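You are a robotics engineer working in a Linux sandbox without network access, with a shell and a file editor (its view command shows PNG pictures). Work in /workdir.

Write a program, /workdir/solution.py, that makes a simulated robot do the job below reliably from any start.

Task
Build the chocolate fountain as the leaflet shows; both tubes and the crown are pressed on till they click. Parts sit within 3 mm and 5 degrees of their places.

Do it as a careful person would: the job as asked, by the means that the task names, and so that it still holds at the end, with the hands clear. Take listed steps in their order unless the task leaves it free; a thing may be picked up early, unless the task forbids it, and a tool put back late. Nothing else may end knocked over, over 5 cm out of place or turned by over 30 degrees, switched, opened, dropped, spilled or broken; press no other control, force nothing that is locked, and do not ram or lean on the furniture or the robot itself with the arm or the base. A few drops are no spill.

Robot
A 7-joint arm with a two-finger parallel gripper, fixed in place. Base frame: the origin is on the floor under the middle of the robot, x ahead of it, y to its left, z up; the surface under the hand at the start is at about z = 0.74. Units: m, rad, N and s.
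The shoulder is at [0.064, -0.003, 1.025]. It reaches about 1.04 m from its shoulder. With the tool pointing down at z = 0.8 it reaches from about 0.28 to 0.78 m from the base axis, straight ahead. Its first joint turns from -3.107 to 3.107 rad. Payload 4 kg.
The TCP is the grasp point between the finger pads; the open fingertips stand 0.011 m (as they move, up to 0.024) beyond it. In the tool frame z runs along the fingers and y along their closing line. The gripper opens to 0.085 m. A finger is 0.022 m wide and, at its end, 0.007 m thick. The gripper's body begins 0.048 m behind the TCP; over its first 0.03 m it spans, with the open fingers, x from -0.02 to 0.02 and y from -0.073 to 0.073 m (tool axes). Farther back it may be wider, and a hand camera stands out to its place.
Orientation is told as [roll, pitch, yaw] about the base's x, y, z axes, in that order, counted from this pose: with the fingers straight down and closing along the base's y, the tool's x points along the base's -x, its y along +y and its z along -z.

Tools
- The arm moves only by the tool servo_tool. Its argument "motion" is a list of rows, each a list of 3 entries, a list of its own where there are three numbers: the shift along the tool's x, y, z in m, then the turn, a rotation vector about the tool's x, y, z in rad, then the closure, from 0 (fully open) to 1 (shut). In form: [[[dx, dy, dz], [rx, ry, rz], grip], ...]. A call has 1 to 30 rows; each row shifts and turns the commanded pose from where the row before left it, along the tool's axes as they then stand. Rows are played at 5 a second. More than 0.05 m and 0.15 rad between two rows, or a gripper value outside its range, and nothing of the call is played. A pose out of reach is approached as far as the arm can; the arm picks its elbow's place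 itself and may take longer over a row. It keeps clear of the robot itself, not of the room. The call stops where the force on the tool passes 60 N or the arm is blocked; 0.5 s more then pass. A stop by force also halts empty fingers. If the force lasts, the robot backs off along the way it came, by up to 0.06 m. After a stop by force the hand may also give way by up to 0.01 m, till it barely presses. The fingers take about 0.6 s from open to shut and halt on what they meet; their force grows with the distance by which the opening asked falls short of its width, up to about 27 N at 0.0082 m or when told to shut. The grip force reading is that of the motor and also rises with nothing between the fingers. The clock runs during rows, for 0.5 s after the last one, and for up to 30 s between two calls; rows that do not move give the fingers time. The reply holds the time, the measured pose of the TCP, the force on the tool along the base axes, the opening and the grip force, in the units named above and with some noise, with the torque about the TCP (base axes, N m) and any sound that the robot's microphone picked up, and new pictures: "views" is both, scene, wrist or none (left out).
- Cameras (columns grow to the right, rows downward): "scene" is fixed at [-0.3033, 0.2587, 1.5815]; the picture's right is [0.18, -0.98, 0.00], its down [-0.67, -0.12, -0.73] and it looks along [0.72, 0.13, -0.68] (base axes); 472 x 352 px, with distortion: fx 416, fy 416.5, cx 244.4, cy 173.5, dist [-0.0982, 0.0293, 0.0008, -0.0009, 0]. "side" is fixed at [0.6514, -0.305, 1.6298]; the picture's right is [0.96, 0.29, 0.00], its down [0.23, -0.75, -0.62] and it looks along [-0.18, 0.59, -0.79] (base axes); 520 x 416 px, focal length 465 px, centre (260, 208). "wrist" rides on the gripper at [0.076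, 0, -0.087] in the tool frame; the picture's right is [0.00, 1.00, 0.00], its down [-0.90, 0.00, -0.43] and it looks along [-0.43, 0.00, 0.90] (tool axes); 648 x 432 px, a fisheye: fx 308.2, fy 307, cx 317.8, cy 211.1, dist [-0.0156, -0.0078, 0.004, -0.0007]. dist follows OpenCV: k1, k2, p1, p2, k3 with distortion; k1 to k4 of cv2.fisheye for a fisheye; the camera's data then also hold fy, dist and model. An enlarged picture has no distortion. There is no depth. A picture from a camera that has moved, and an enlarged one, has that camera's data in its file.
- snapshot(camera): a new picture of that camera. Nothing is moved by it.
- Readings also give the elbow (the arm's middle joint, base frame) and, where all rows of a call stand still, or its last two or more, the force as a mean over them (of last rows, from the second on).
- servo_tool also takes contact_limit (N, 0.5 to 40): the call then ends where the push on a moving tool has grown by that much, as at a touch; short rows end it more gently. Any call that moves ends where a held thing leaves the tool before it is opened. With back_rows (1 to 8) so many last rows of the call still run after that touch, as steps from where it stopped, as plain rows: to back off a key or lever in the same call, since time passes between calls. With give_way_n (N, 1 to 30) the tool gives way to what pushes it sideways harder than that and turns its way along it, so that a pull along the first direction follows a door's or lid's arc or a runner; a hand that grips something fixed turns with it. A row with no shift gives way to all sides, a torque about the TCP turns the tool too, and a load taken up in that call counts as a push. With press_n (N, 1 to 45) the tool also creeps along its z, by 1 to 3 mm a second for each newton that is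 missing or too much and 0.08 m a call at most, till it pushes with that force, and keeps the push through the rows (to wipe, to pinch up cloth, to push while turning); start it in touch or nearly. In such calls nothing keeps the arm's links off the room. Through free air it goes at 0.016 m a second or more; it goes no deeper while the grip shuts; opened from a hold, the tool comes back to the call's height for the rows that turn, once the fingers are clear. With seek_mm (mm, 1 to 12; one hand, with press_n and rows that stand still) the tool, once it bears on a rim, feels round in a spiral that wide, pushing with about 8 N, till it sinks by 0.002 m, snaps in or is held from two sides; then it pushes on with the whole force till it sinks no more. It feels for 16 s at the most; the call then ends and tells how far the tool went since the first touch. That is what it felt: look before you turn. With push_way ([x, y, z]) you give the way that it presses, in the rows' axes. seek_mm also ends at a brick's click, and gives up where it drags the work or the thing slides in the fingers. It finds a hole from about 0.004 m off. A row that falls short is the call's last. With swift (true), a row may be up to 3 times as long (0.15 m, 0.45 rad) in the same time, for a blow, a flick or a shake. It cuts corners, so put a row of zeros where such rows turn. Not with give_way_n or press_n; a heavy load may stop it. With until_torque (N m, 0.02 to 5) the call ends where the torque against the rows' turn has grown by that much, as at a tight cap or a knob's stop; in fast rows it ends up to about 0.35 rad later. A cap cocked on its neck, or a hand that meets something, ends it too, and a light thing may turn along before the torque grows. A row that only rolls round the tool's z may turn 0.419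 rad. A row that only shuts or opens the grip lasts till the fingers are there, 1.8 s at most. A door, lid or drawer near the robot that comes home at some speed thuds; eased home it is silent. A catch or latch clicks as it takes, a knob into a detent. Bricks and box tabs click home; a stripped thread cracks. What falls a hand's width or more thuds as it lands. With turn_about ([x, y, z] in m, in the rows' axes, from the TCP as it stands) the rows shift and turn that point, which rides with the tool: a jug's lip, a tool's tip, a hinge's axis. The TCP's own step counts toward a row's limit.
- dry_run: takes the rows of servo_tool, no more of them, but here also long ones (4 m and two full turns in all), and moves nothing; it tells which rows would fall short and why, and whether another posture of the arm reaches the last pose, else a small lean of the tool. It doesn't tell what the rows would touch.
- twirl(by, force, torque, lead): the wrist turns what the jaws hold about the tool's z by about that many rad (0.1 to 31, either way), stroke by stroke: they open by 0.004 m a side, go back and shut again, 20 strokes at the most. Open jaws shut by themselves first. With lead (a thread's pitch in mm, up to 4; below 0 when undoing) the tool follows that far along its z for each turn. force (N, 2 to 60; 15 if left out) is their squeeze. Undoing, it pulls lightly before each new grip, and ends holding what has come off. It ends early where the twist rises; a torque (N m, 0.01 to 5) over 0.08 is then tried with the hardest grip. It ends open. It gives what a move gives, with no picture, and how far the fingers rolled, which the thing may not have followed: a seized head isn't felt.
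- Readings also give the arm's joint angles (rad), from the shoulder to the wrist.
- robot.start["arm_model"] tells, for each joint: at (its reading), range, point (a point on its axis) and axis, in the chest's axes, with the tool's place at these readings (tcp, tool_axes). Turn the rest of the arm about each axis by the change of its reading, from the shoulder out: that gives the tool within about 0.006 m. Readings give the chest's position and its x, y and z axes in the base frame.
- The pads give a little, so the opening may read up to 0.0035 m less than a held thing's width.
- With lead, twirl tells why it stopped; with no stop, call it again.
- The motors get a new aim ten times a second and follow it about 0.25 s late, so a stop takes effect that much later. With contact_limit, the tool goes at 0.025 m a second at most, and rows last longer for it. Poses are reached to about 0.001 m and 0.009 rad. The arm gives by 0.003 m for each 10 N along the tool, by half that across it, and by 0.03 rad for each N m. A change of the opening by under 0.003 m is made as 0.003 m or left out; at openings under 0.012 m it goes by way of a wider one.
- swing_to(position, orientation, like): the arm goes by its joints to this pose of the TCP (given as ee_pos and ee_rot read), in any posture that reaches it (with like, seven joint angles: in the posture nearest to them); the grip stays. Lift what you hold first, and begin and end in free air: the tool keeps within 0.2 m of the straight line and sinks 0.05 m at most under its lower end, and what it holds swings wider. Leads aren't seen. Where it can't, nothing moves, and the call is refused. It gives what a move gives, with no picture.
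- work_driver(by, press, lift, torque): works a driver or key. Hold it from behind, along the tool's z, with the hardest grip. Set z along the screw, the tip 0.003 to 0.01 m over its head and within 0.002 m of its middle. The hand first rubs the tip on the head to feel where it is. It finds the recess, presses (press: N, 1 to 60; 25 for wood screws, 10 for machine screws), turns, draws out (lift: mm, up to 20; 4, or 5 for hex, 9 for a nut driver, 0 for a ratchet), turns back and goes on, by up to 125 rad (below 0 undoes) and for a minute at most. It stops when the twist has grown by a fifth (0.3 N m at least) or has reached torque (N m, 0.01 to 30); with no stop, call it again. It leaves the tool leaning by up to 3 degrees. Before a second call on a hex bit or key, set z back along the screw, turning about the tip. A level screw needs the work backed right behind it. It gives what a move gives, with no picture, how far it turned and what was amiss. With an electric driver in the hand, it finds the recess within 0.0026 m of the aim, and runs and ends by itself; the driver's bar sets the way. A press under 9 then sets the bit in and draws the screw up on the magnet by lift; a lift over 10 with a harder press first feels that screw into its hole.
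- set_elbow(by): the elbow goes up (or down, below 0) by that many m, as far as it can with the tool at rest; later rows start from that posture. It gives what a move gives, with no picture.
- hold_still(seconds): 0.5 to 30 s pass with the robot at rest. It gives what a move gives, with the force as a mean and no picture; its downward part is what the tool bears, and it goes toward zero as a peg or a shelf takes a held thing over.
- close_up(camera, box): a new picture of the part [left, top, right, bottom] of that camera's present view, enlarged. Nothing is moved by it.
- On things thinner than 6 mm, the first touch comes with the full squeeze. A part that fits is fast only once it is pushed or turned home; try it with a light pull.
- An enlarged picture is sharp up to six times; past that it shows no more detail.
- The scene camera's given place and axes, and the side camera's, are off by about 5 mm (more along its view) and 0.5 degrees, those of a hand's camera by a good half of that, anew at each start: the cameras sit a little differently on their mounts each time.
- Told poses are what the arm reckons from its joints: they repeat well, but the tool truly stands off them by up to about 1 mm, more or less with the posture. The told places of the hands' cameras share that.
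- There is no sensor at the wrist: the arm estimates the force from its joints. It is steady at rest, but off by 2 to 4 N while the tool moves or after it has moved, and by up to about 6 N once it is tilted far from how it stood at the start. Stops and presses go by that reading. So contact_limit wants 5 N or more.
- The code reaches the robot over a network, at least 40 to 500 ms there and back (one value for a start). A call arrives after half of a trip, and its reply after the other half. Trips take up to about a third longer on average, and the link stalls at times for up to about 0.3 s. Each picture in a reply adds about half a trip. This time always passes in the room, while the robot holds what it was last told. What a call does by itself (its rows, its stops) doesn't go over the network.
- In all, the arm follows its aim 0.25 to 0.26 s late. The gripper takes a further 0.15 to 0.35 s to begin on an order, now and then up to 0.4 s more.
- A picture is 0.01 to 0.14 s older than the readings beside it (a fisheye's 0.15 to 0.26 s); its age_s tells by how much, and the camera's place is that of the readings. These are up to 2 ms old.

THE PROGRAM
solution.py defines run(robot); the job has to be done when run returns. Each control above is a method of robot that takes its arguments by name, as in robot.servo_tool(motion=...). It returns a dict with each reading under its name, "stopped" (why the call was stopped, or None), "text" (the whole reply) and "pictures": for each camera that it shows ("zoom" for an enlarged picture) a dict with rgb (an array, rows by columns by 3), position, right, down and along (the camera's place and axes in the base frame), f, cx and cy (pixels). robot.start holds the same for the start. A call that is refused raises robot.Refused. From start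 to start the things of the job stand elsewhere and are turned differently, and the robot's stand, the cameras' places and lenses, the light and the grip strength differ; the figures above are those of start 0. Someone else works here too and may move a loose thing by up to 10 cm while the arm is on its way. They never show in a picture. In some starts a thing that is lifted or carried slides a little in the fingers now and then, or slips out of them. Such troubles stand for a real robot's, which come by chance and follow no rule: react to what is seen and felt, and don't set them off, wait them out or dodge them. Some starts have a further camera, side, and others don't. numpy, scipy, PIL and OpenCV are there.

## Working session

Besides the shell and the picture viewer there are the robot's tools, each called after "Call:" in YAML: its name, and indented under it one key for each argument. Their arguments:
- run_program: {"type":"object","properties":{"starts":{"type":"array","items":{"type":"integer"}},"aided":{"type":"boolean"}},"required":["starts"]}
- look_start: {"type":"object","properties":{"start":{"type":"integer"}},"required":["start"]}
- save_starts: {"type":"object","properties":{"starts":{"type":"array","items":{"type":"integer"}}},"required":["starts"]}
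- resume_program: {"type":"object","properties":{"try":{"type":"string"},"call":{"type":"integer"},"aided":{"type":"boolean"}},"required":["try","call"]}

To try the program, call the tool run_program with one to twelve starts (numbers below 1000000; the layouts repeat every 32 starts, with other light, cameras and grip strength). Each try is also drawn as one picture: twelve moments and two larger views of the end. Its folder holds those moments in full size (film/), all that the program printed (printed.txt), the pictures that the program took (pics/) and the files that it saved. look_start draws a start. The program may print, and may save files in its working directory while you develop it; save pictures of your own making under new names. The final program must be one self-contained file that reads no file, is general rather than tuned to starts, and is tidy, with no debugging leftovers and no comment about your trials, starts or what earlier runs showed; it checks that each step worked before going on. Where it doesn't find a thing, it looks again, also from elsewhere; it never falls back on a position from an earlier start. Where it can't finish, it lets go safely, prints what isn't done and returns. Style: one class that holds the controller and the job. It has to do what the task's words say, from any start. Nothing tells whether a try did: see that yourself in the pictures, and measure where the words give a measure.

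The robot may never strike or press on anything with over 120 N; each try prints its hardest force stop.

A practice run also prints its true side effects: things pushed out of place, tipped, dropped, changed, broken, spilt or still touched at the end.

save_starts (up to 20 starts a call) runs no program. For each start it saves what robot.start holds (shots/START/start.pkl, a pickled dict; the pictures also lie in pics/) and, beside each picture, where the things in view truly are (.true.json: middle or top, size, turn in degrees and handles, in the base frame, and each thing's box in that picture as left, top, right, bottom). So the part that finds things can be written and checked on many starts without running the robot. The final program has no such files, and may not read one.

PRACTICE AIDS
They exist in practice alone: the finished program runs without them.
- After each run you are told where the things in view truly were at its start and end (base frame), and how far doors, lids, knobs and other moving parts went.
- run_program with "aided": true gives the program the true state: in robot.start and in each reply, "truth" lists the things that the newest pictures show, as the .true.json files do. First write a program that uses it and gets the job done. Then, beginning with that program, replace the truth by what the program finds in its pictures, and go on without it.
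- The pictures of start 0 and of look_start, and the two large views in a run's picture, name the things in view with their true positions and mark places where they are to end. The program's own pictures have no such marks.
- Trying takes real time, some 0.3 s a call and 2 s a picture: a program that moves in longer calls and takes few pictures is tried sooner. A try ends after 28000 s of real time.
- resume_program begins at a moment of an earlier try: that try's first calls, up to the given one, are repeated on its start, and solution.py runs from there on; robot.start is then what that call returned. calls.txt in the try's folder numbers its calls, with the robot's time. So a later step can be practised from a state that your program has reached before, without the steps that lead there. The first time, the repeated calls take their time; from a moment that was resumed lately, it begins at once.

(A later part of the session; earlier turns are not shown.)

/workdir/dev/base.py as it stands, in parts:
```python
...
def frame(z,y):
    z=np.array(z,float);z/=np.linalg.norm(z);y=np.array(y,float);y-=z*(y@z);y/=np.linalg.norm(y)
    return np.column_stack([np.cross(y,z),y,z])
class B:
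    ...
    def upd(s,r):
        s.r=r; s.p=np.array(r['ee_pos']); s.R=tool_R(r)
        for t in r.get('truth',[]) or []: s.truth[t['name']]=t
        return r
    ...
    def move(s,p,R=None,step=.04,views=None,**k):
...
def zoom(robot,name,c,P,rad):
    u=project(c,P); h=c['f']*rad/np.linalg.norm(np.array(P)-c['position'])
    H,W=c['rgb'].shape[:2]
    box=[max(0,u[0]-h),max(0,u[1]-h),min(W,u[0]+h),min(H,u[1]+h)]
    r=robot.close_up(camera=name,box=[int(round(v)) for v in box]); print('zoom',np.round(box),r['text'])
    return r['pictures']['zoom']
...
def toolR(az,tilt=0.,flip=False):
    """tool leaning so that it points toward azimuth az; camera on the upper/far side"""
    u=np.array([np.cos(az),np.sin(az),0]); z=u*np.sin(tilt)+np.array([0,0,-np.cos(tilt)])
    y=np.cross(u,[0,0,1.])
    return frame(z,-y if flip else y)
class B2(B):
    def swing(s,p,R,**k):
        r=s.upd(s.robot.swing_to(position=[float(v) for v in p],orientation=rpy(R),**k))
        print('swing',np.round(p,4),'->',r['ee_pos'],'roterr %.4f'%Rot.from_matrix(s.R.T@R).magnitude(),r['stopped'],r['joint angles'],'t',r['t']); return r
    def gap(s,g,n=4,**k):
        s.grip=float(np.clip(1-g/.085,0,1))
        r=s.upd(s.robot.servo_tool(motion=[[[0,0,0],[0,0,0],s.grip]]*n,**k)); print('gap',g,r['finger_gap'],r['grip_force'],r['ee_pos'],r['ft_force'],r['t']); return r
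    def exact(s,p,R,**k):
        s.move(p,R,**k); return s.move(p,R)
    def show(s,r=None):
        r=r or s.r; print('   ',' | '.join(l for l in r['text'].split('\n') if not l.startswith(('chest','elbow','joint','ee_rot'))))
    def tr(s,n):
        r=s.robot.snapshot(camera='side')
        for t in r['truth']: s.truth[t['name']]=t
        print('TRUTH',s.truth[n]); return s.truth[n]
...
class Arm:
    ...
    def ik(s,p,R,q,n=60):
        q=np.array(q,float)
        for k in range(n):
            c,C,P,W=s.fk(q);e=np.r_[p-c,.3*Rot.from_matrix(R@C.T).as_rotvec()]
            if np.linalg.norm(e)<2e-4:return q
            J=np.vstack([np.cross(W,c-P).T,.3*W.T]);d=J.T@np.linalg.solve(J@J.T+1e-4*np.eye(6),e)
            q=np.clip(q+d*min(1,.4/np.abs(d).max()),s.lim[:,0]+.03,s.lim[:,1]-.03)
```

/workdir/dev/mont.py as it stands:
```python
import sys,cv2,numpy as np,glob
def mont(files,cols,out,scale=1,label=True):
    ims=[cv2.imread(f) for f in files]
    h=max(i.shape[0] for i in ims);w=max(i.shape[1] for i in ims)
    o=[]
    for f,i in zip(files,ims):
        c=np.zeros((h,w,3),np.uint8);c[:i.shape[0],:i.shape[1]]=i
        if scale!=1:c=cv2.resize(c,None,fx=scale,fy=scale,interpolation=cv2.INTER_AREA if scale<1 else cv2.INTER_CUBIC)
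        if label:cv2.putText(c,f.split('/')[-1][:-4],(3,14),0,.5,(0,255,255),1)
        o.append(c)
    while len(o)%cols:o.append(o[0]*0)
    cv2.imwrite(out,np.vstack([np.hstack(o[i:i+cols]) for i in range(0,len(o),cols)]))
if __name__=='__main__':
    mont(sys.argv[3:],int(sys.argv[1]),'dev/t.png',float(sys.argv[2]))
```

Call:
resume_program:
  try: "006_start0"
  call: 32
  aided: true

```text
start 0: the program ran to its end; ended at 147 s after 53 calls; force stops 0; side effects: fountain auger is still touched; picture: runs/008_start0/film.png
truly, at the start (base frame, m): fountain base middle [0.452, 0.368, 0.789], turned -146.0 degrees; steel basin middle [0.285, 0.488, 0.754], turned -47.0 degrees; white auger middle [0.133, 0.604, 0.814], turned -13.0 degrees; large tier middle [0.605, 0.227, 0.757], turned -29.0 degrees; medium tier middle [0.828, 0.216, 0.756], turned -12.0 degrees; small tier middle [0.385, 0.2, 0.754], turned -90.0 degrees; long tube middle [0.438, 0.103, 0.789], turned -34.0 degrees; stepped tube middle [0.691, 0.06, 0.76], turned -63.0 degrees; steel crown middle [0.234, 0.328, 0.752], turned 97.0 degrees; auger stand middle [0.133, 0.604, 0.752], turned -13.0 degrees
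truly, at the end (base frame, m): fountain base middle [0.452, 0.368, 0.789], turned -146.0 degrees; steel basin middle [0.452, 0.368, 0.816], turned -69.0 degrees; white auger middle [0.452, 0.368, 0.942], turned -50.0 degrees; large tier middle [0.605, 0.227, 0.757], turned -29.0 degrees; medium tier middle [0.828, 0.216, 0.756], turned -12.0 degrees; small tier middle [0.385, 0.2, 0.754], turned -90.0 degrees; long tube middle [0.438, 0.103, 0.789], turned -34.0 degrees; stepped tube middle [0.691, 0.06, 0.76], turned -63.0 degrees; steel crown middle [0.234, 0.328, 0.752], turned 97.0 degrees; fountain leaflet middle [0.506, 0.703, 0.873], turned -36.0 degrees
1.8, -1.5]
cmd [0. 0. 0.] err [-0.1  0.   0. ] rot [4.  5.  3.4] [2.3, 2.2, -0.8]
cmd [10.  0.  0.] err [-0.3  0.2  0.5] rot [4.  2.  3.4] [1.0, 1.5, -0.8]
cmd [0. 0. 0.] err [-0.  -0.1  0.2] rot [4.  5.  3.4] [3.3, 2.0, -0.7]
cmd [10.  0.  0.] err [-0.5 -0.1  0.3] rot [4.  3.  3.4] [2.2, 0.7, -0.6]
cmd [10.  0.  0.] err [-0.4 -0.2  0.3] rot [4.  3.  3.4] [2.4, 0.6, -0.7]
cmd [0. 0. 0.] err [-0.3  0.   0.1] rot [4.  3.  3.4] [2.3, 1.1, -1.0]
cmd [0. 0. 0.] err [-0.3  0.   0.1] rot [4.  3.  3.4] [2.2, 1.2, -1.0]
cmd [0.3 0.  0. ] err [-0.6  0.   0.1] rot [4.  3.  3.4] [2.3, 1.0, -1.0]
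cmd [0.6 0.  0. ] err [-0.9  0.   0.1] rot [4.  3.  3.4] [2.2, 1.1, -0.9]
cmd [0.9 0.  0. ] err [ 0.5 -0.4  0.2] rot [4.  3.  3.4] [2.0, 0.6, -1.0]
cmd [1.2 0.  0. ] err [ 0.  -0.4 -0.2] rot [4.  3.  3.4] [1.9, 0.7, -0.9]
cmd [1.5 0.  0. ] err [-0.3 -0.4 -0.1] rot [4.  3.  3.4] [1.9, 0.6, -0.9]
cmd [1.8 0.  0. ] err [-0.6 -0.4 -0.1] rot [4.  3.  3.4] [2.0, 0.6, -0.9]
cmd [1.8 0.3 0. ] err [ 0.3  0.  -0.1] rot [4.  3.  3.4] [2.5, 1.0, -1.0]
cmd [1.8 0.6 0. ] err [ 0.2 -0.3 -0.3] rot [4.  3.  3.4] [2.6, 1.0, -1.1]
cmd [1.8 0.9 0. ] err [-0.3  0.4  0. ] rot [4.  3.  3.4] [2.3, 1.2, -0.3]
cmd [1.8 1.2 0. ] err [-0.2  0.  -0.1] rot [4.  3.  3.4] [2.4, 1.4, -0.3]
cmd [1.8 1.5 0. ] err [-0.2 -0.3  0. ] rot [4.  3.  3.4] [2.4, 1.2, -0.3]
cmd [1.8 1.8 0. ] err [-0.2 -0.6  0. ] rot [4.  3.  3.4] [2.4, 1.3, -0.2]
cmd [1.5 1.5 0. ] err [ 0.1 -0.3  0. ] rot [4.  3.  3.4] [2.5, 1.3, -0.3]
cmd [1.2 1.2 0. ] err [0.4 0.  0. ] rot [4.  3.  3.4] [2.5, 1.3, -0.2]
cmd [0.9 0.9 0. ] err [-0.  -0.4 -0.1] rot [4.  3.  3.4] [3.0, 2.3, 0.1]
cmd [0.6 0.6 0. ] err [ 0.4 -0.  -0.1] rot [4.  3.  3.4] [3.0, 2.2, 0.1]
cmd [0.3 0.3 0. ] err [ 0.7  0.3 -0.1] rot [4.  3.  3.4] [3.0, 2.3, 0.0]
cmd [-0. -0.  0.] err [-0.3  0.1 -0.1] rot [4.  3.  3.4] [3.1, 2.7, -0.1]
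cmd [-0. -0.  5.] err [0.  0.1 0.5] rot [4.  2.  3.4] [2.4, 2.4, 0.7]
cmd [-0. -0. 10.] err [ 0.1 -0.  -0.5] rot [4.  3.  3.4] [0.6, 3.4, 0.9]
cmd [-0. -0. 15.] err [ 0.1 -0.2  0.7] rot [4.  2.  3.4] [1.8, 2.2, 2.0]
cmd [-0. -0. 20.] err [ 0.5  0.  -0.1] rot [4.  3.  3.4] [1.6, 2.5, 1.1]
cmd [-0. -0. 10.] err [-0.3  0.1 -0.3] rot [4.  5.  3.4] [1.7, 1.2, 0.5]
cmd [-0. -0.  0.] err [-0.7 -0.1 -0.2] rot [4.  3.  3.4] [1.8, 0.4, 0.1]
cmd [-0. -0. 20.] err [ 0.6 -0.1 -0.1] rot [4.  3.  3.4] [1.0, 1.1, -0.8]
cmd [-0. -0.  0.] err [-0.1 -0.5  0.4] rot [4.  3.  3.4] [0.3, 0.2, -2.9]
cmd [-0. -0. 20.] err [ 0.4 -0.  -0.3] rot [4.  3.  3.4] [0.4, 0.1, -0.8]
```

```bash
cd /workdir; head -24 runs/008_start0/printed.txt; python3 dev/mont.py 4 1.1 runs/008_start0/pics/*zoom.png
```

```text
swing [0.55 0.2  1.2 ] -> [0.5497, 0.199, 1.1995] roterr 0.0054 None [0.99, 0.873, 1.107, 0.482, 0.042, 2.049, -1.436] t 74.9
swing [0.55 0.1  1.25] -> [0.5495, 0.1001, 1.2498] roterr 0.0020 None [1.133, 0.808, 0.778, 1.185, 1.018, 1.738, -1.787] t 78.6
move [0.5 0.1 1.3] -> [0.5009, 0.0997, 1.3008] roterr 0.0056 [0.2, 3.9, -1.6] None [1.34, 0.763, 0.89, 1.602, 1.323, 1.684, -2.039] t 79.9
zoom [204.  95. 272. 163.] 6.12 times; it has an f, cx and cy of its own
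move [0.5 0.1 1.3] -> [0.499, 0.1004, 1.2995] roterr 0.0051 [2.0, 4.1, -0.6] None [1.307, 0.885, 0.939, 1.726, 1.436, 1.698, -2.215] t 81.2
zoom [200.  54. 269. 123.] 6.03 times; it has an f, cx and cy of its own
move [0.55 0.1  1.25] -> [0.5513, 0.0996, 1.2497] roterr 0.0028 [1.2, 1.5, -0.6] None [1.127, 0.81, 0.773, 1.182, 1.021, 1.737, -1.785] t 83.2
TRUTH {'name': 'white auger', 'centre': [0.57, 0.024, 1.253], 'size': [0.025, 0.025, 0.133], 'yaw': -166.0, 'tilt': 92, 'foot_top_z': [1.239, 1.268]}
it found no way there; nothing moved
it found no way there; nothing moved
swing [0.5 0.1 1.2] -> [0.5, 0.0995, 1.2004] roterr 0.0053 None [1.997, -0.429, 1.171, 1.543, 0.681, 1.337, -0.592] t 89.3
swing [0.452 0.368 1.14 ] -> [0.4521, 0.3678, 1.1399] roterr 0.0040 None [0.841, 0.581, 0.225, 0.759, -0.129, 1.81, 0.016] t 95.7
swing [0.452 0.368 1.04 ] -> [0.452, 0.3676, 1.0403] roterr 0.0060 None [0.757, 0.559, 0.016, 1.112, -0.012, 1.466, -0.045] t 97.6
cmd [0. 0. 0.] err [-0.1  0.2 -0.3] rot [4.  3.  3.4] [2.2, -0.9, 0.0]
cmd [0. 0. 0.] err [-0.1  0.3 -0.4] rot [4.  3.  3.4] [2.3, -0.8, 0.1]
cmd [10.  0.  0.] err [-0.2 -0.2  0.6] rot [4.  2.  3.4] [1.7, -0.4, 0.8]
cmd [0. 0. 0.] err [-0.2 -0.3  0.1] rot [4.  3.  3.4] [0.9, 1.7, -0.9]
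cmd [10.  0.  0.] err [-0.5  0.3  0.5] rot [4.  2.  3.4] [1.9, 1.8, -1.5]
cmd [0. 0. 0.] err [-0.1  0.   0. ] rot [4.  5.  3.4] [2.3, 2.2, -0.8]
cmd [10.  0.  0.] err [-0.3  0.2  0.5] rot [4.  2.  3.4] [1.0, 1.5, -0.8]
cmd [0. 0. 0.] err [-0.  -0.1  0.2] rot [4.  5.  3.4] [3.3, 2.0, -0.7]
cmd [10.  0.  0.] err [-0.5 -0.1  0.3] rot [4.  3.  3.4] [2.2, 0.7, -0.6]
cmd [10.  0.  0.] err [-0.4 -0.2  0.3] rot [4.  3.  3.4] [2.4, 0.6, -0.7]
cmd [0. 0. 0.] err [-0.3  0.   0.1] rot [4.  3.  3.4] [2.3, 1.1, -1.0]
```

View /workdir/dev/t.png

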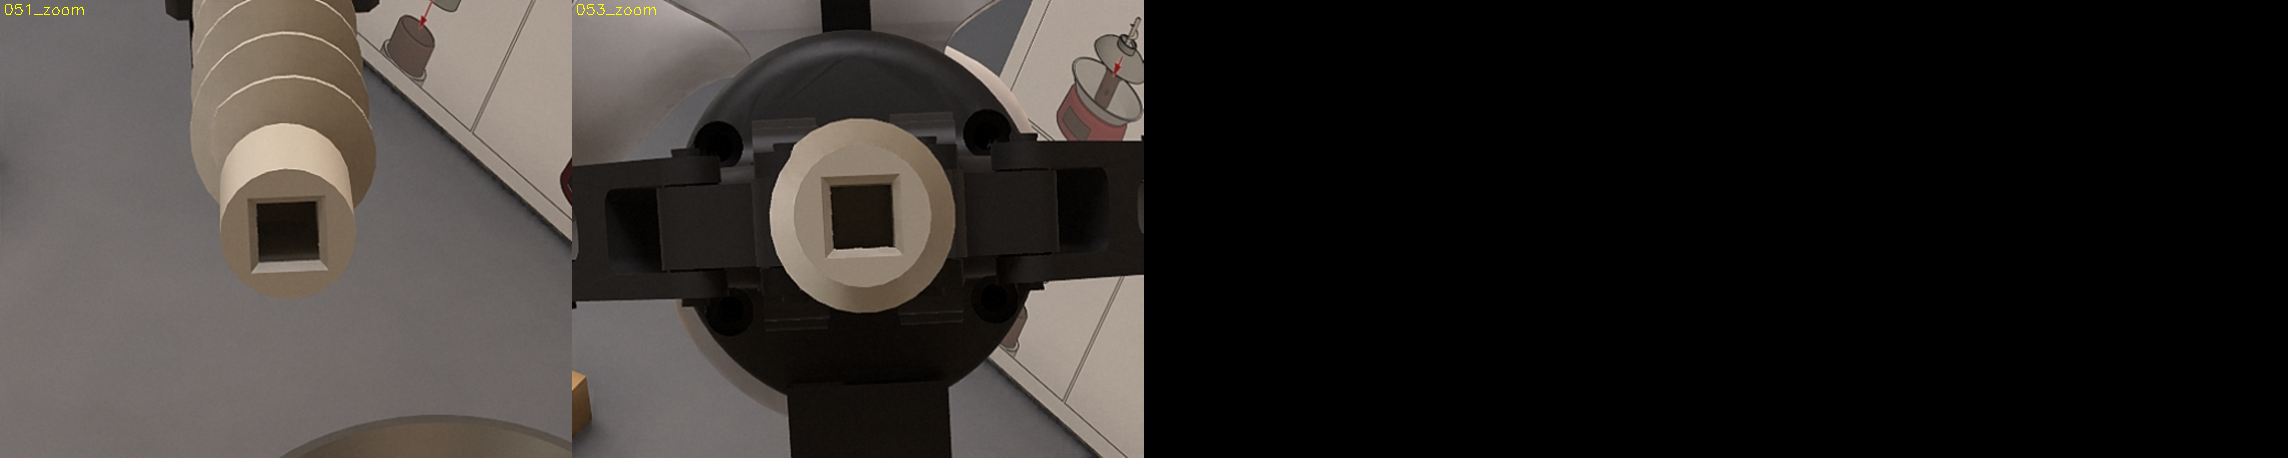

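```bash
cd /workdir; cat > dev/e5.py <<'E'
def run(robot):
    b=B2(robot); b.grip=1.
    base=np.array([.452,.368,0]); at=lambda c,z:np.array([c[0],c[1],.74+z]); up=np.array([0,0,1.]); az=lambda c:np.arctan2(c[1],c[0]-.06)
    cs=robot.snapshot(camera='side')['pictures']['side']
    def creep(n,dz=.001,lim=35):
        for k in range(n):
            r=b.upd(robot.servo_tool(motion=[[list(b.R.T@[0,0,-dz]),[0,0,0],b.grip]]+[[[0,0,0],[0,0,0],b.grip]]*2))
            print('   creep',r['ee_pos'],r['ft_force'],r['finger_gap'],[l for l in r['text'].split('\n') if 'sound' in l or 'click' in l or 'heard' in l],r['stopped'], [k for k in r if k not in robot.start])
            if r['ft_force'][2]>lim: break
    R=toolR(np.radians(34)); b.swing(at(base,.3),R); b.exact(at(base,.248),R,views='wrist')
    b.move(at(base,.082+.144-.004),R,contact_limit=6,views='wrist'); b.show(); b.gap(.03); b.move(at(base,.3),R,views='wrist'); b.tr('white auger')
    zoom(robot,'side',cs,at(base,.14),.1)
    c=np.array([.438,.103]); R=toolR(az(c)); b.gap(.06); b.move(at(c,.3),R); b.move(at(c,.15),R); b.exact(at(c,.098-.012+.024),R,contact_limit=8); b.gap(0,views='wrist')
    b.move(at(c,.34),R); R=toolR(az(base)); b.move(at(base,.34),R); b.exact(at(base,.335),R,views='wrist'); b.move(at(base,.21),R,contact_limit=6,views='wrist')
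    b.move(at(base,.066+.110),R,contact_limit=6); b.show(); b.tr('long tube'); creep(14); b.tr('long tube'); b.gap(.06,views='wrist'); b.move(at(base,.3),R,views='wrist'); b.tr('long tube');zoom(robot,'side',cs,at(base,.14),.1)
    c=np.array([.605,.227]); R=toolR(az(c)); b.gap(.065); b.move(at(c,.3),R); b.move(at(c,.08),R); b.exact(at(c,.024+.023),R,contact_limit=8); b.gap(0,views='wrist')
    b.move(at(c,.28),R); R=toolR(az(base)); b.move(at(base,.28),R); b.exact(at(base,.275),R,views='wrist'); b.move(at(base,.19),R,contact_limit=6,views='wrist')
    b.move(at(base,.14),R,contact_limit=6,views='wrist'); b.show(); b.tr('large tier'); b.gap(.06,views='wrist'); b.move(at(base,.3),R,views='wrist'); b.tr('large tier');zoom(robot,'side',cs,at(base,.14),.1)
    # hand outline
    b.move(at(base,.4),R)
    p=np.array([.68,0.0,1.2]); d=p-cs['position']; d/=np.linalg.norm(d)
    z=np.array([1.,0,0]); z-=d*(z@d)
    b.move(p,toolR(0,1.2))
    for R in (frame(z,np.cross(z,-d)),frame(z,-d)):
        b.move(p,R); b.move(p,R); zoom(robot,'side',cs,p-b.R[:,2]*.08,.14); print('POSE',b.p.tolist(),b.R.tolist())
E
cat dev/base.py dev/e5.py > solution.py
```

```text
(no output)
```

Call:
resume_program:
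  try: "006_start0"
  call: 32
  aided: true

```text
start 0: the program ran to its end; ended at 166 s after 66 calls; force stops 0; side effects: none; picture: runs/009_start0/film.png
truly, at the start (base frame, m): fountain base middle [0.452, 0.368, 0.789], turned -146.0 degrees; steel basin middle [0.285, 0.488, 0.754], turned -47.0 degrees; white auger middle [0.133, 0.604, 0.814], turned -13.0 degrees; large tier middle [0.605, 0.227, 0.757], turned -29.0 degrees; medium tier middle [0.828, 0.216, 0.756], turned -12.0 degrees; small tier middle [0.385, 0.2, 0.754], turned -90.0 degrees; long tube middle [0.438, 0.103, 0.789], turned -34.0 degrees; stepped tube middle [0.691, 0.06, 0.76], turned -63.0 degrees; steel crown middle [0.234, 0.328, 0.752], turned 97.0 degrees; auger stand middle [0.133, 0.604, 0.752], turned -13.0 degrees
truly, at the end (base frame, m): fountain base middle [0.452, 0.368, 0.789], turned -146.0 degrees; steel basin middle [0.451, 0.368, 0.816], turned -69.0 degrees; white auger middle [0.452, 0.368, 0.888], turned -56.0 degrees; large tier middle [0.451, 0.368, 0.859], turned -7.0 degrees; medium tier middle [0.828, 0.216, 0.756], turned -12.0 degrees; small tier middle [0.385, 0.2, 0.754], turned -90.0 degrees; long tube middle [0.451, 0.368, 0.855], turned -7.0 degrees; stepped tube middle [0.691, 0.06, 0.76], turned -63.0 degrees; steel crown middle [0.234, 0.328, 0.752], turned 97.0 degrees
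d; the commanded pose now lies on the row's line, as far along as the tool got [0.935, 0.672, 0.333, 1.384, -0.236, 1.129, 0.185] t 149.1
    t: 149.1 | ee_pos: [0.4525, 0.3679, 0.906] | ft_force: [1.5, 2.0, -1.4] | moment: [-0.47, 0.03, 0.01] | finger_gap: 0.0395 | grip_force: 26.8 | stopped in row 2: the force on the tool changed by as much as was asked; the commanded pose now lies on the row's line, as far along as the tool got
TRUTH {'name': 'large tier', 'centre': [0.452, 0.368, 0.875], 'size': [0.124, 0.124, 0.034], 'yaw': -9.0, 'tilt': 1, 'foot_top_z': [0.858, 0.893]}
gap 0.06 0.0598 0.1 [0.4514, 0.368, 0.9062] [2.0, 1.6, -1.3] 151.3
move [0.452 0.368 1.04 ] -> [0.4517, 0.3681, 1.0404] roterr 0.0045 [0.4, 0.4, -1.6] None [0.93, 0.569, 0.339, 1.115, -0.176, 1.484, 0.127] t 153.1
TRUTH {'name': 'large tier', 'centre': [0.451, 0.368, 0.859], 'size': [0.124, 0.124, 0.034], 'yaw': -7.0, 'tilt': 0, 'foot_top_z': [0.842, 0.876]}
zoom [216. 123. 307. 214.] 4.57 times; it has an f, cx and cy of its own
move [0.452 0.368 1.14 ] -> [0.4522, 0.3684, 1.1399] roterr 0.0027 [2.7, 1.6, -1.7] None [0.881, 0.588, 0.326, 0.757, -0.185, 1.817, 0.103] t 155.0
move [0.68 0.   1.2 ] -> [0.6809, 0.0001, 1.1997] roterr 0.0042 [0.7, 0.9, 1.3] None [-0.141, 0.117, -0.157, 1.883, -0.374, -0.059, 0.387] t 158.7
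move [0.68 0.   1.2 ] -> [0.6801, 0.0009, 1.2001] roterr 0.0070 [-0.2, 2.3, 4.4] None [-0.552, 0.36, -0.728, 2.166, -0.195, -0.956, -0.262] t 160.8
move [0.68 0.   1.2 ] -> [0.6794, -0.0009, 1.2003] roterr 0.0044 [-0.4, 2.6, 4.9] None [-0.552, 0.367, -0.726, 2.173, -0.187, -0.976, -0.264] t 161.7
zoom [173. 109. 417. 353.] 1.70 times; it has an f, cx and cy of its own
POSE [0.6794, -0.0009, 1.2003] [[-0.05687522857178965, 0.002621307904981718, 0.9983778528792459], [-0.5797129010893536, -0.8142351888140026, -0.030887045951178194], [0.8128334150891382, -0.5805292292743683, 0.04782941848523611]]
move [0.68 0.   1.2 ] -> [0.6798, 0.0, 1.1997] roterr 0.0047 [0.9, 2.6, 4.0] None [-0.239, 0.295, -0.328, 2.18, -0.127, -0.948, 1.131] t 165.1
move [0.68 0.   1.2 ] -> [0.6798, 0.0001, 1.1992] roterr 0.0034 [0.8, 2.8, 4.7] None [-0.241, 0.295, -0.328, 2.18, -0.127, -0.948, 1.129] t 165.9
zoom [173. 108. 417. 352.] 1.70 times; it has an f, cx and cy of its own
POSE [0.6798, 0.0001, 1.1992] [[0.0009838220529434366, -0.05486956315653946, 0.9984930461115783], [0.8173494048400657, -0.5752296765867579, -0.03241557621706037], [0.5761414604953877, 0.8161495881349841, 0.044281681148498384]]
```

```bash
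cd /workdir; cut -c1-230 runs/009_start0/printed.txt | sed 's/None \[.*\] t/ t/'; python3 dev/mont.py 3 1.3 runs/009_start0/pics/*zoom.png
```

```text
swing [0.452 0.368 1.04 ] -> [0.4516, 0.3675, 1.0395] roterr 0.0020  t 69.9
move [0.452 0.368 0.988] -> [0.4526, 0.3686, 0.9885] roterr 0.0028 [2.1, 0.5, -0.4]  t 71.0
move [0.452 0.368 0.988] -> [0.4515, 0.3675, 0.9884] roterr 0.0073 [2.7, 0.7, -0.5]  t 72.0
move [0.452 0.368 0.962] -> [0.4524, 0.3684, 0.9668] roterr 0.0002 [2.1, 1.7, 1.6] stopped in row 1: the force on the tool changed by as much as was asked; the commanded pose now lies on the row's line, as far along as the tool go
    t: 74.0 | ee_pos: [0.4524, 0.3684, 0.9668] | ft_force: [2.1, 1.7, 1.6] | moment: [-0.43, 0.25, 0.03] | finger_gap: 0.0088 | grip_force: 26.8 | stopped in row 1: the force on the tool changed by as much as was asked; the comman
gap 0.03 0.0297 0.1 [0.4525, 0.3684, 0.9668] [1.2, 2.2, 1.3] 76.4
move [0.452 0.368 1.04 ] -> [0.4522, 0.3672, 1.0393] roterr 0.0020 [2.4, 2.1, 1.1]  t 77.5
TRUTH {'name': 'white auger', 'centre': [0.452, 0.367, 0.888], 'size': [0.025, 0.025, 0.133], 'yaw': -56.0, 'tilt': 0, 'foot_top_z': [0.822, 0.955]}
zoom [216. 123. 307. 214.] 4.57 times; it has an f, cx and cy of its own
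gap 0.06 0.0609 0.0 [0.4519, 0.3674, 1.04] [2.7, 2.4, 1.7] 80.2
move [0.438 0.103 1.04 ] -> [0.4373, 0.1034, 1.04] roterr 0.0057 [0.9, 1.7, -1.9]  t 82.5
move [0.438 0.103 0.89 ] -> [0.4378, 0.1027, 0.8894] roterr 0.0092 [1.4, 0.3, 0.0]  t 83.9
move [0.438 0.103 0.85 ] -> [0.4381, 0.1028, 0.8502] roterr 0.0020 [2.0, 0.3, 1.4]  t 86.2
move [0.438 0.103 0.85 ] -> [0.4382, 0.1029, 0.8505] roterr 0.0040 [1.9, 0.3, 1.5]  t 87.1
gap 0 0.0329 27.2 [0.4384, 0.1031, 0.8501] [1.6, 0.6, 1.0] 89.2
move [0.438 0.103 1.08 ] -> [0.4371, 0.103, 1.0798] roterr 0.0070 [2.7, 0.4, -0.3]  t 91.2
move [0.452 0.368 1.08 ] -> [0.4522, 0.3695, 1.0802] roterr 0.0054 [2.4, -0.3, 1.3]  t 93.3
move [0.452 0.368 1.075] -> [0.4518, 0.3673, 1.0752] roterr 0.0045 [3.6, 1.0, 2.0]  t 94.1
move [0.452 0.368 1.075] -> [0.4516, 0.3681, 1.0752] roterr 0.0050 [4.0, 0.9, 1.1]  t 95.1
move [0.452 0.368 0.95 ] -> [0.4517, 0.3675, 0.9489] roterr 0.0064 [2.4, 0.0, 1.5]  t 100.8
move [0.452 0.368 0.916] -> [0.4518, 0.3678, 0.9171] roterr 0.0051 [2.3, 1.3, 1.4]  t 102.9
    t: 102.9 | ee_pos: [0.4518, 0.3678, 0.9171] | ft_force: [2.3, 1.3, 1.4] | moment: [-0.35, 0.21, 0.03] | finger_gap: 0.0329 | grip_force: 27.0
TRUTH {'name': 'long tube', 'centre': [0.452, 0.368, 0.856], 'size': [0.041, 0.041, 0.098], 'yaw': -7.0, 'tilt': 0, 'foot_top_z': [0.807, 0.905]}
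   creep [0.4518, 0.3679, 0.917] [2.1, 1.3, 3.1] 0.0329 [] None ['mean force']
   creep [0.4518, 0.3679, 0.917] [1.9, 1.1, 4.7] 0.0329 [] None ['mean force']
   creep [0.452, 0.368, 0.9169] [1.8, 1.0, 6.4] 0.0329 [] None ['mean force']
   creep [0.4521, 0.3681, 0.9169] [1.5, 0.8, 8.0] 0.0329 [] None ['mean force']
   creep [0.4525, 0.3684, 0.9167] [1.1, 0.5, 9.4] 0.0329 [] None ['mean force']
   creep [0.4523, 0.3684, 0.9166] [1.7, 0.4, 10.6] 0.0329 [] None ['mean force']
   creep [0.4523, 0.3685, 0.9166] [1.7, 0.3, 12.3] 0.0329 [] None ['mean force']
   creep [0.4524, 0.3686, 0.9166] [1.7, 0.2, 13.6] 0.0329 [] None ['mean force']
   creep [0.4527, 0.3689, 0.9164] [1.7, -0.1, 15.0] 0.0329 [] None ['mean force']
   creep [0.4531, 0.369, 0.9165] [1.3, 0.8, 16.0] 0.0329 [] None ['mean force']
   creep [0.4524, 0.3685, 0.915] [0.0, -1.0, 15.6] 0.0329 ['heard: snap'] None ['mean force', 'heard']
   creep [0.4524, 0.3685, 0.9149] [1.0, -1.6, 16.2] 0.0329 [] None ['mean force']
   creep [0.4524, 0.3686, 0.9149] [0.7, -2.0, 17.8] 0.0329 [] None ['mean force']
   creep [0.4524, 0.3686, 0.9145] [0.1, -1.9, 18.9] 0.0329 [] None ['mean force']
TRUTH {'name': 'long tube', 'centre': [0.452, 0.368, 0.855], 'size': [0.041, 0.041, 0.098], 'yaw': -7.0, 'tilt': 0, 'foot_top_z': [0.806, 0.904]}
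gap 0.06 0.0598 0.1 [0.453, 0.3687, 0.9147] [1.5, 0.3, 0.3] 123.9
move [0.452 0.368 1.04 ] -> [0.4514, 0.3674, 1.0283] roterr 0.0061 [2.7, 0.7, -1.2]  t 125.5
TRUTH {'name': 'long tube', 'centre': [0.452, 0.368, 0.855], 'size': [0.041, 0.041, 0.098], 'yaw': -7.0, 'tilt': 0, 'foot_top_z': [0.806, 0.904]}
zoom [216. 123. 307. 214.] 4.57 times; it has an f, cx and cy of its own
gap 0.065 0.0648 0.0 [0.4514, 0.3677, 1.0278] [2.6, 0.8, -1.0] 128.0
move [0.605 0.227 1.04 ] -> [0.6047, 0.2279, 1.04] roterr 0.0050 [1.4, 1.5, -0.5]  t 129.9
move [0.605 0.227 0.82 ] -> [0.6066, 0.2256, 0.8198] roterr 0.0029 [1.5, -0.6, -0.7]  t 131.9
move [0.605 0.227 0.787] -> [0.605, 0.2273, 0.7862] roterr 0.0029 [0.3, 1.4, 0.0]  t 133.9
move [0.605 0.227 0.787] -> [0.6053, 0.2273, 0.7882] roterr 0.0075 [0.4, 0.9, -0.4]  t 134.8
gap 0 0.0395 26.5 [0.6052, 0.2273, 0.7879] [0.9, 1.0, -0.7] 136.9
move [0.605 0.227 1.02 ] -> [0.6044, 0.2263, 1.0204] roterr 0.0019 [1.8, 0.6, -3.1]  t 138.9
move [0.452 0.368 1.02 ] -> [0.4522, 0.3682, 1.0195] roterr 0.0098 [3.5, 1.5, -1.1]  t 140.8
move [0.452 0.368 1.015] -> [0.4529, 0.3686, 1.0151] roterr 0.0030 [3.4, 0.9, -1.4]  t 141.7
move [0.452 0.368 1.015] -> [0.4516, 0.3682, 1.0147] roterr 0.0030 [3.3, 0.6, -1.6]  t 142.7
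move [0.452 0.368 0.93 ] -> [0.4518, 0.3679, 0.9301] roterr 0.0084 [-0.1, -0.2, -0.1]  t 146.8
move [0.452 0.368 0.88 ] -> [0.4525, 0.3679, 0.906] roterr 0.0096 [1.5, 2.0, -1.4] stopped in row 2: the force on the tool changed by as much as was asked; the commanded pose now lies on the row's line, as far along as the tool go
    t: 149.1 | ee_pos: [0.4525, 0.3679, 0.906] | ft_force: [1.5, 2.0, -1.4] | moment: [-0.47, 0.03, 0.01] | finger_gap: 0.0395 | grip_force: 26.8 | stopped in row 2: the force on the tool changed by as much as was asked; the comma
TRUTH {'name': 'large tier', 'centre': [0.452, 0.368, 0.875], 'size': [0.124, 0.124, 0.034], 'yaw': -9.0, 'tilt': 1, 'foot_top_z': [0.858, 0.893]}
gap 0.06 0.0598 0.1 [0.4514, 0.368, 0.9062] [2.0, 1.6, -1.3] 151.3
move [0.452 0.368 1.04 ] -> [0.4517, 0.3681, 1.0404] roterr 0.0045 [0.4, 0.4, -1.6]  t 153.1
TRUTH {'name': 'large tier', 'centre': [0.451, 0.368, 0.859], 'size': [0.124, 0.124, 0.034], 'yaw': -7.0, 'tilt': 0, 'foot_top_z': [0.842, 0.876]}
zoom [216. 123. 307. 214.] 4.57 times; it has an f, cx and cy of its own
move [0.452 0.368 1.14 ] -> [0.4522, 0.3684, 1.1399] roterr 0.0027 [2.7, 1.6, -1.7]  t 155.0
move [0.68 0.   1.2 ] -> [0.6809, 0.0001, 1.1997] roterr 0.0042 [0.7, 0.9, 1.3]  t 158.7
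move [0.68 0.   1.2 ] -> [0.6801, 0.0009, 1.2001] roterr 0.0070 [-0.2, 2.3, 4.4]  t 160.8
move [0.68 0.   1.2 ] -> [0.6794, -0.0009, 1.2003] roterr 0.0044 [-0.4, 2.6, 4.9]  t 161.7
zoom [173. 109. 417. 353.] 1.70 times; it has an f, cx and cy of its own
POSE [0.6794, -0.0009, 1.2003] [[-0.05687522857178965, 0.002621307904981718, 0.9983778528792459], [-0.5797129010893536, -0.8142351888140026, -0.030887045951178194], [0.8128334150891382, -0.5805292292743683, 0.04782941848523611]]
move [0.68 0.   1.2 ] -> [0.6798, 0.0, 1.1997] roterr 0.0047 [0.9, 2.6, 4.0]  t 165.1
move [0.68 0.   1.2 ] -> [0.6798, 0.0001, 1.1992] roterr 0.0034 [0.8, 2.8, 4.7]  t 165.9
zoom [173. 108. 417. 352.] 1.70 times; it has an f, cx and cy of its own
POSE [0.6798, 0.0001, 1.1992] [[0.0009838220529434366, -0.05486956315653946, 0.9984930461115783], [0.8173494048400657, -0.5752296765867579, -0.03241557621706037], [0.5761414604953877, 0.8161495881349841, 0.044281681148498384]]
```

View /workdir/dev/t.png

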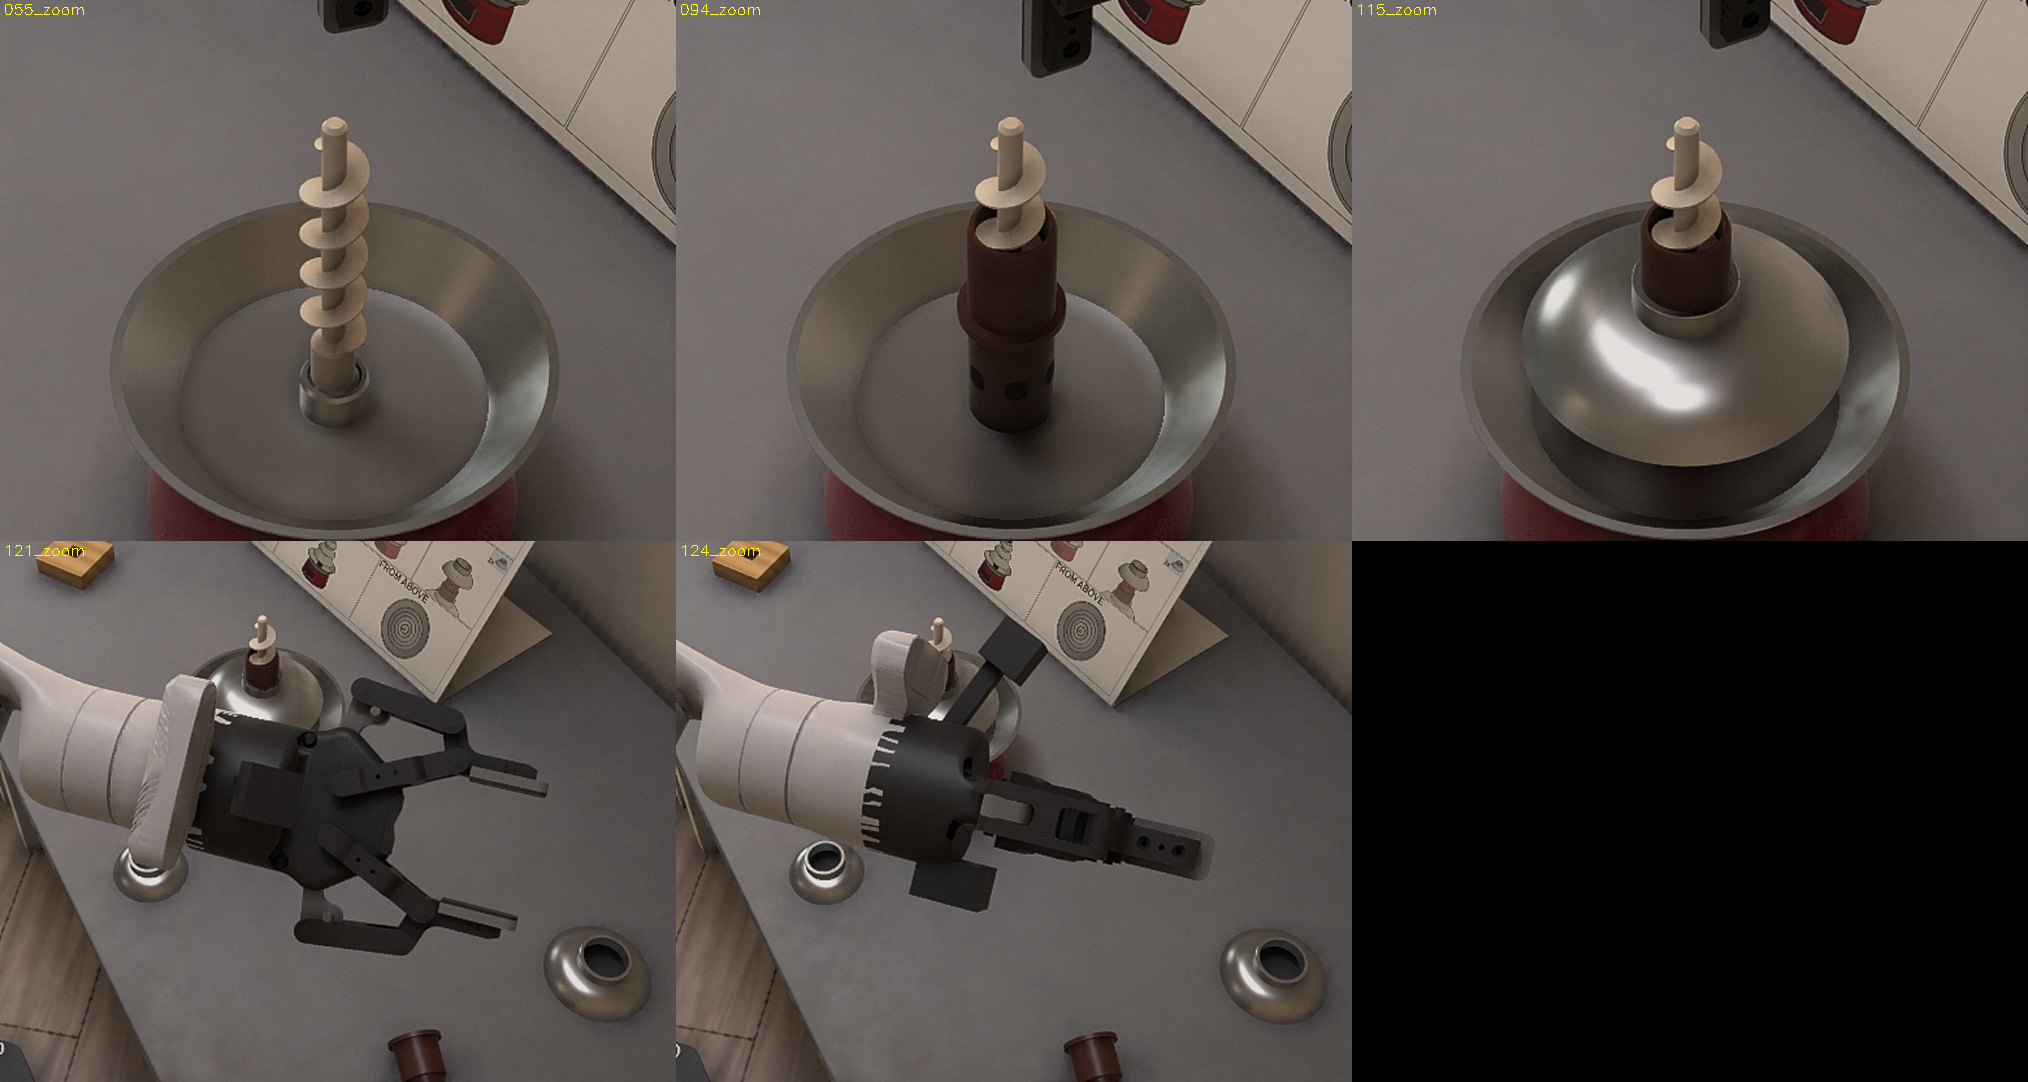

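```bash
cd /workdir; cat > dev/e6.py <<'E'
import json
def run(robot):
    b=B2(robot); arm=Arm(robot.start); log=[]
    T={n:np.array(t['centre']) for n,t in b.truth.items()}
    base=T['fountain base']; az=lambda c:np.arctan2(c[1],c[0]-.06); at=lambda c,z:np.array([c[0],c[1],.74+z])
    def swing(p,R):
        q=arm.ik(p,R,[az(p),.5,0,1.4,0,1.2,0])
        try: b.swing(p,R,like=q.tolist())
        except Exception as e: print('FAIL',e,q); b.move(p,R)
    def snap():
        r=robot.snapshot(camera='wrist')
        for t in r['truth']: b.truth[t['name']]=t
        return r['pictures']['wrist']
    b.move([b.p[0],b.p[1],1.13])
    a0=az(base); A=a0+np.radians([35,0,-35])
    for a in A:
        p=np.array([.06+.43*np.cos(a),.43*np.sin(a),1.13]); swing(p,toolR(a,np.radians(28))); c=snap()
        for n,t in b.truth.items():
            if n in('auger stand','fountain leaflet'): continue
            if np.argmin(abs(A-az(t['centre'])))==list(A).index(a):
                try: zoom(robot,'wrist',c,np.array(t['centre']),max(t['size'])*.5+.02); log.append(n)
                except Exception as e: print(e)
    for da,h in((-2,.17),(0,.17),(2,.17),(1.5,.28),(-1.5,.28)):
        b.move(at(base,max(h,.17) if da!=-2 else .3),toolR(a0+da*.5,0)) if da in(-2,-1.5) else None
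        b.move(at(base,h),toolR(a0+da,0)); c=snap(); zoom(robot,'wrist',c,at(base,.06),.085); log.append('cal')
    json.dump({'truth':b.truth,'log':log},open('log.json','w'))
E
cat dev/base.py dev/e6.py > solution.py
```

```text
(no output)
```

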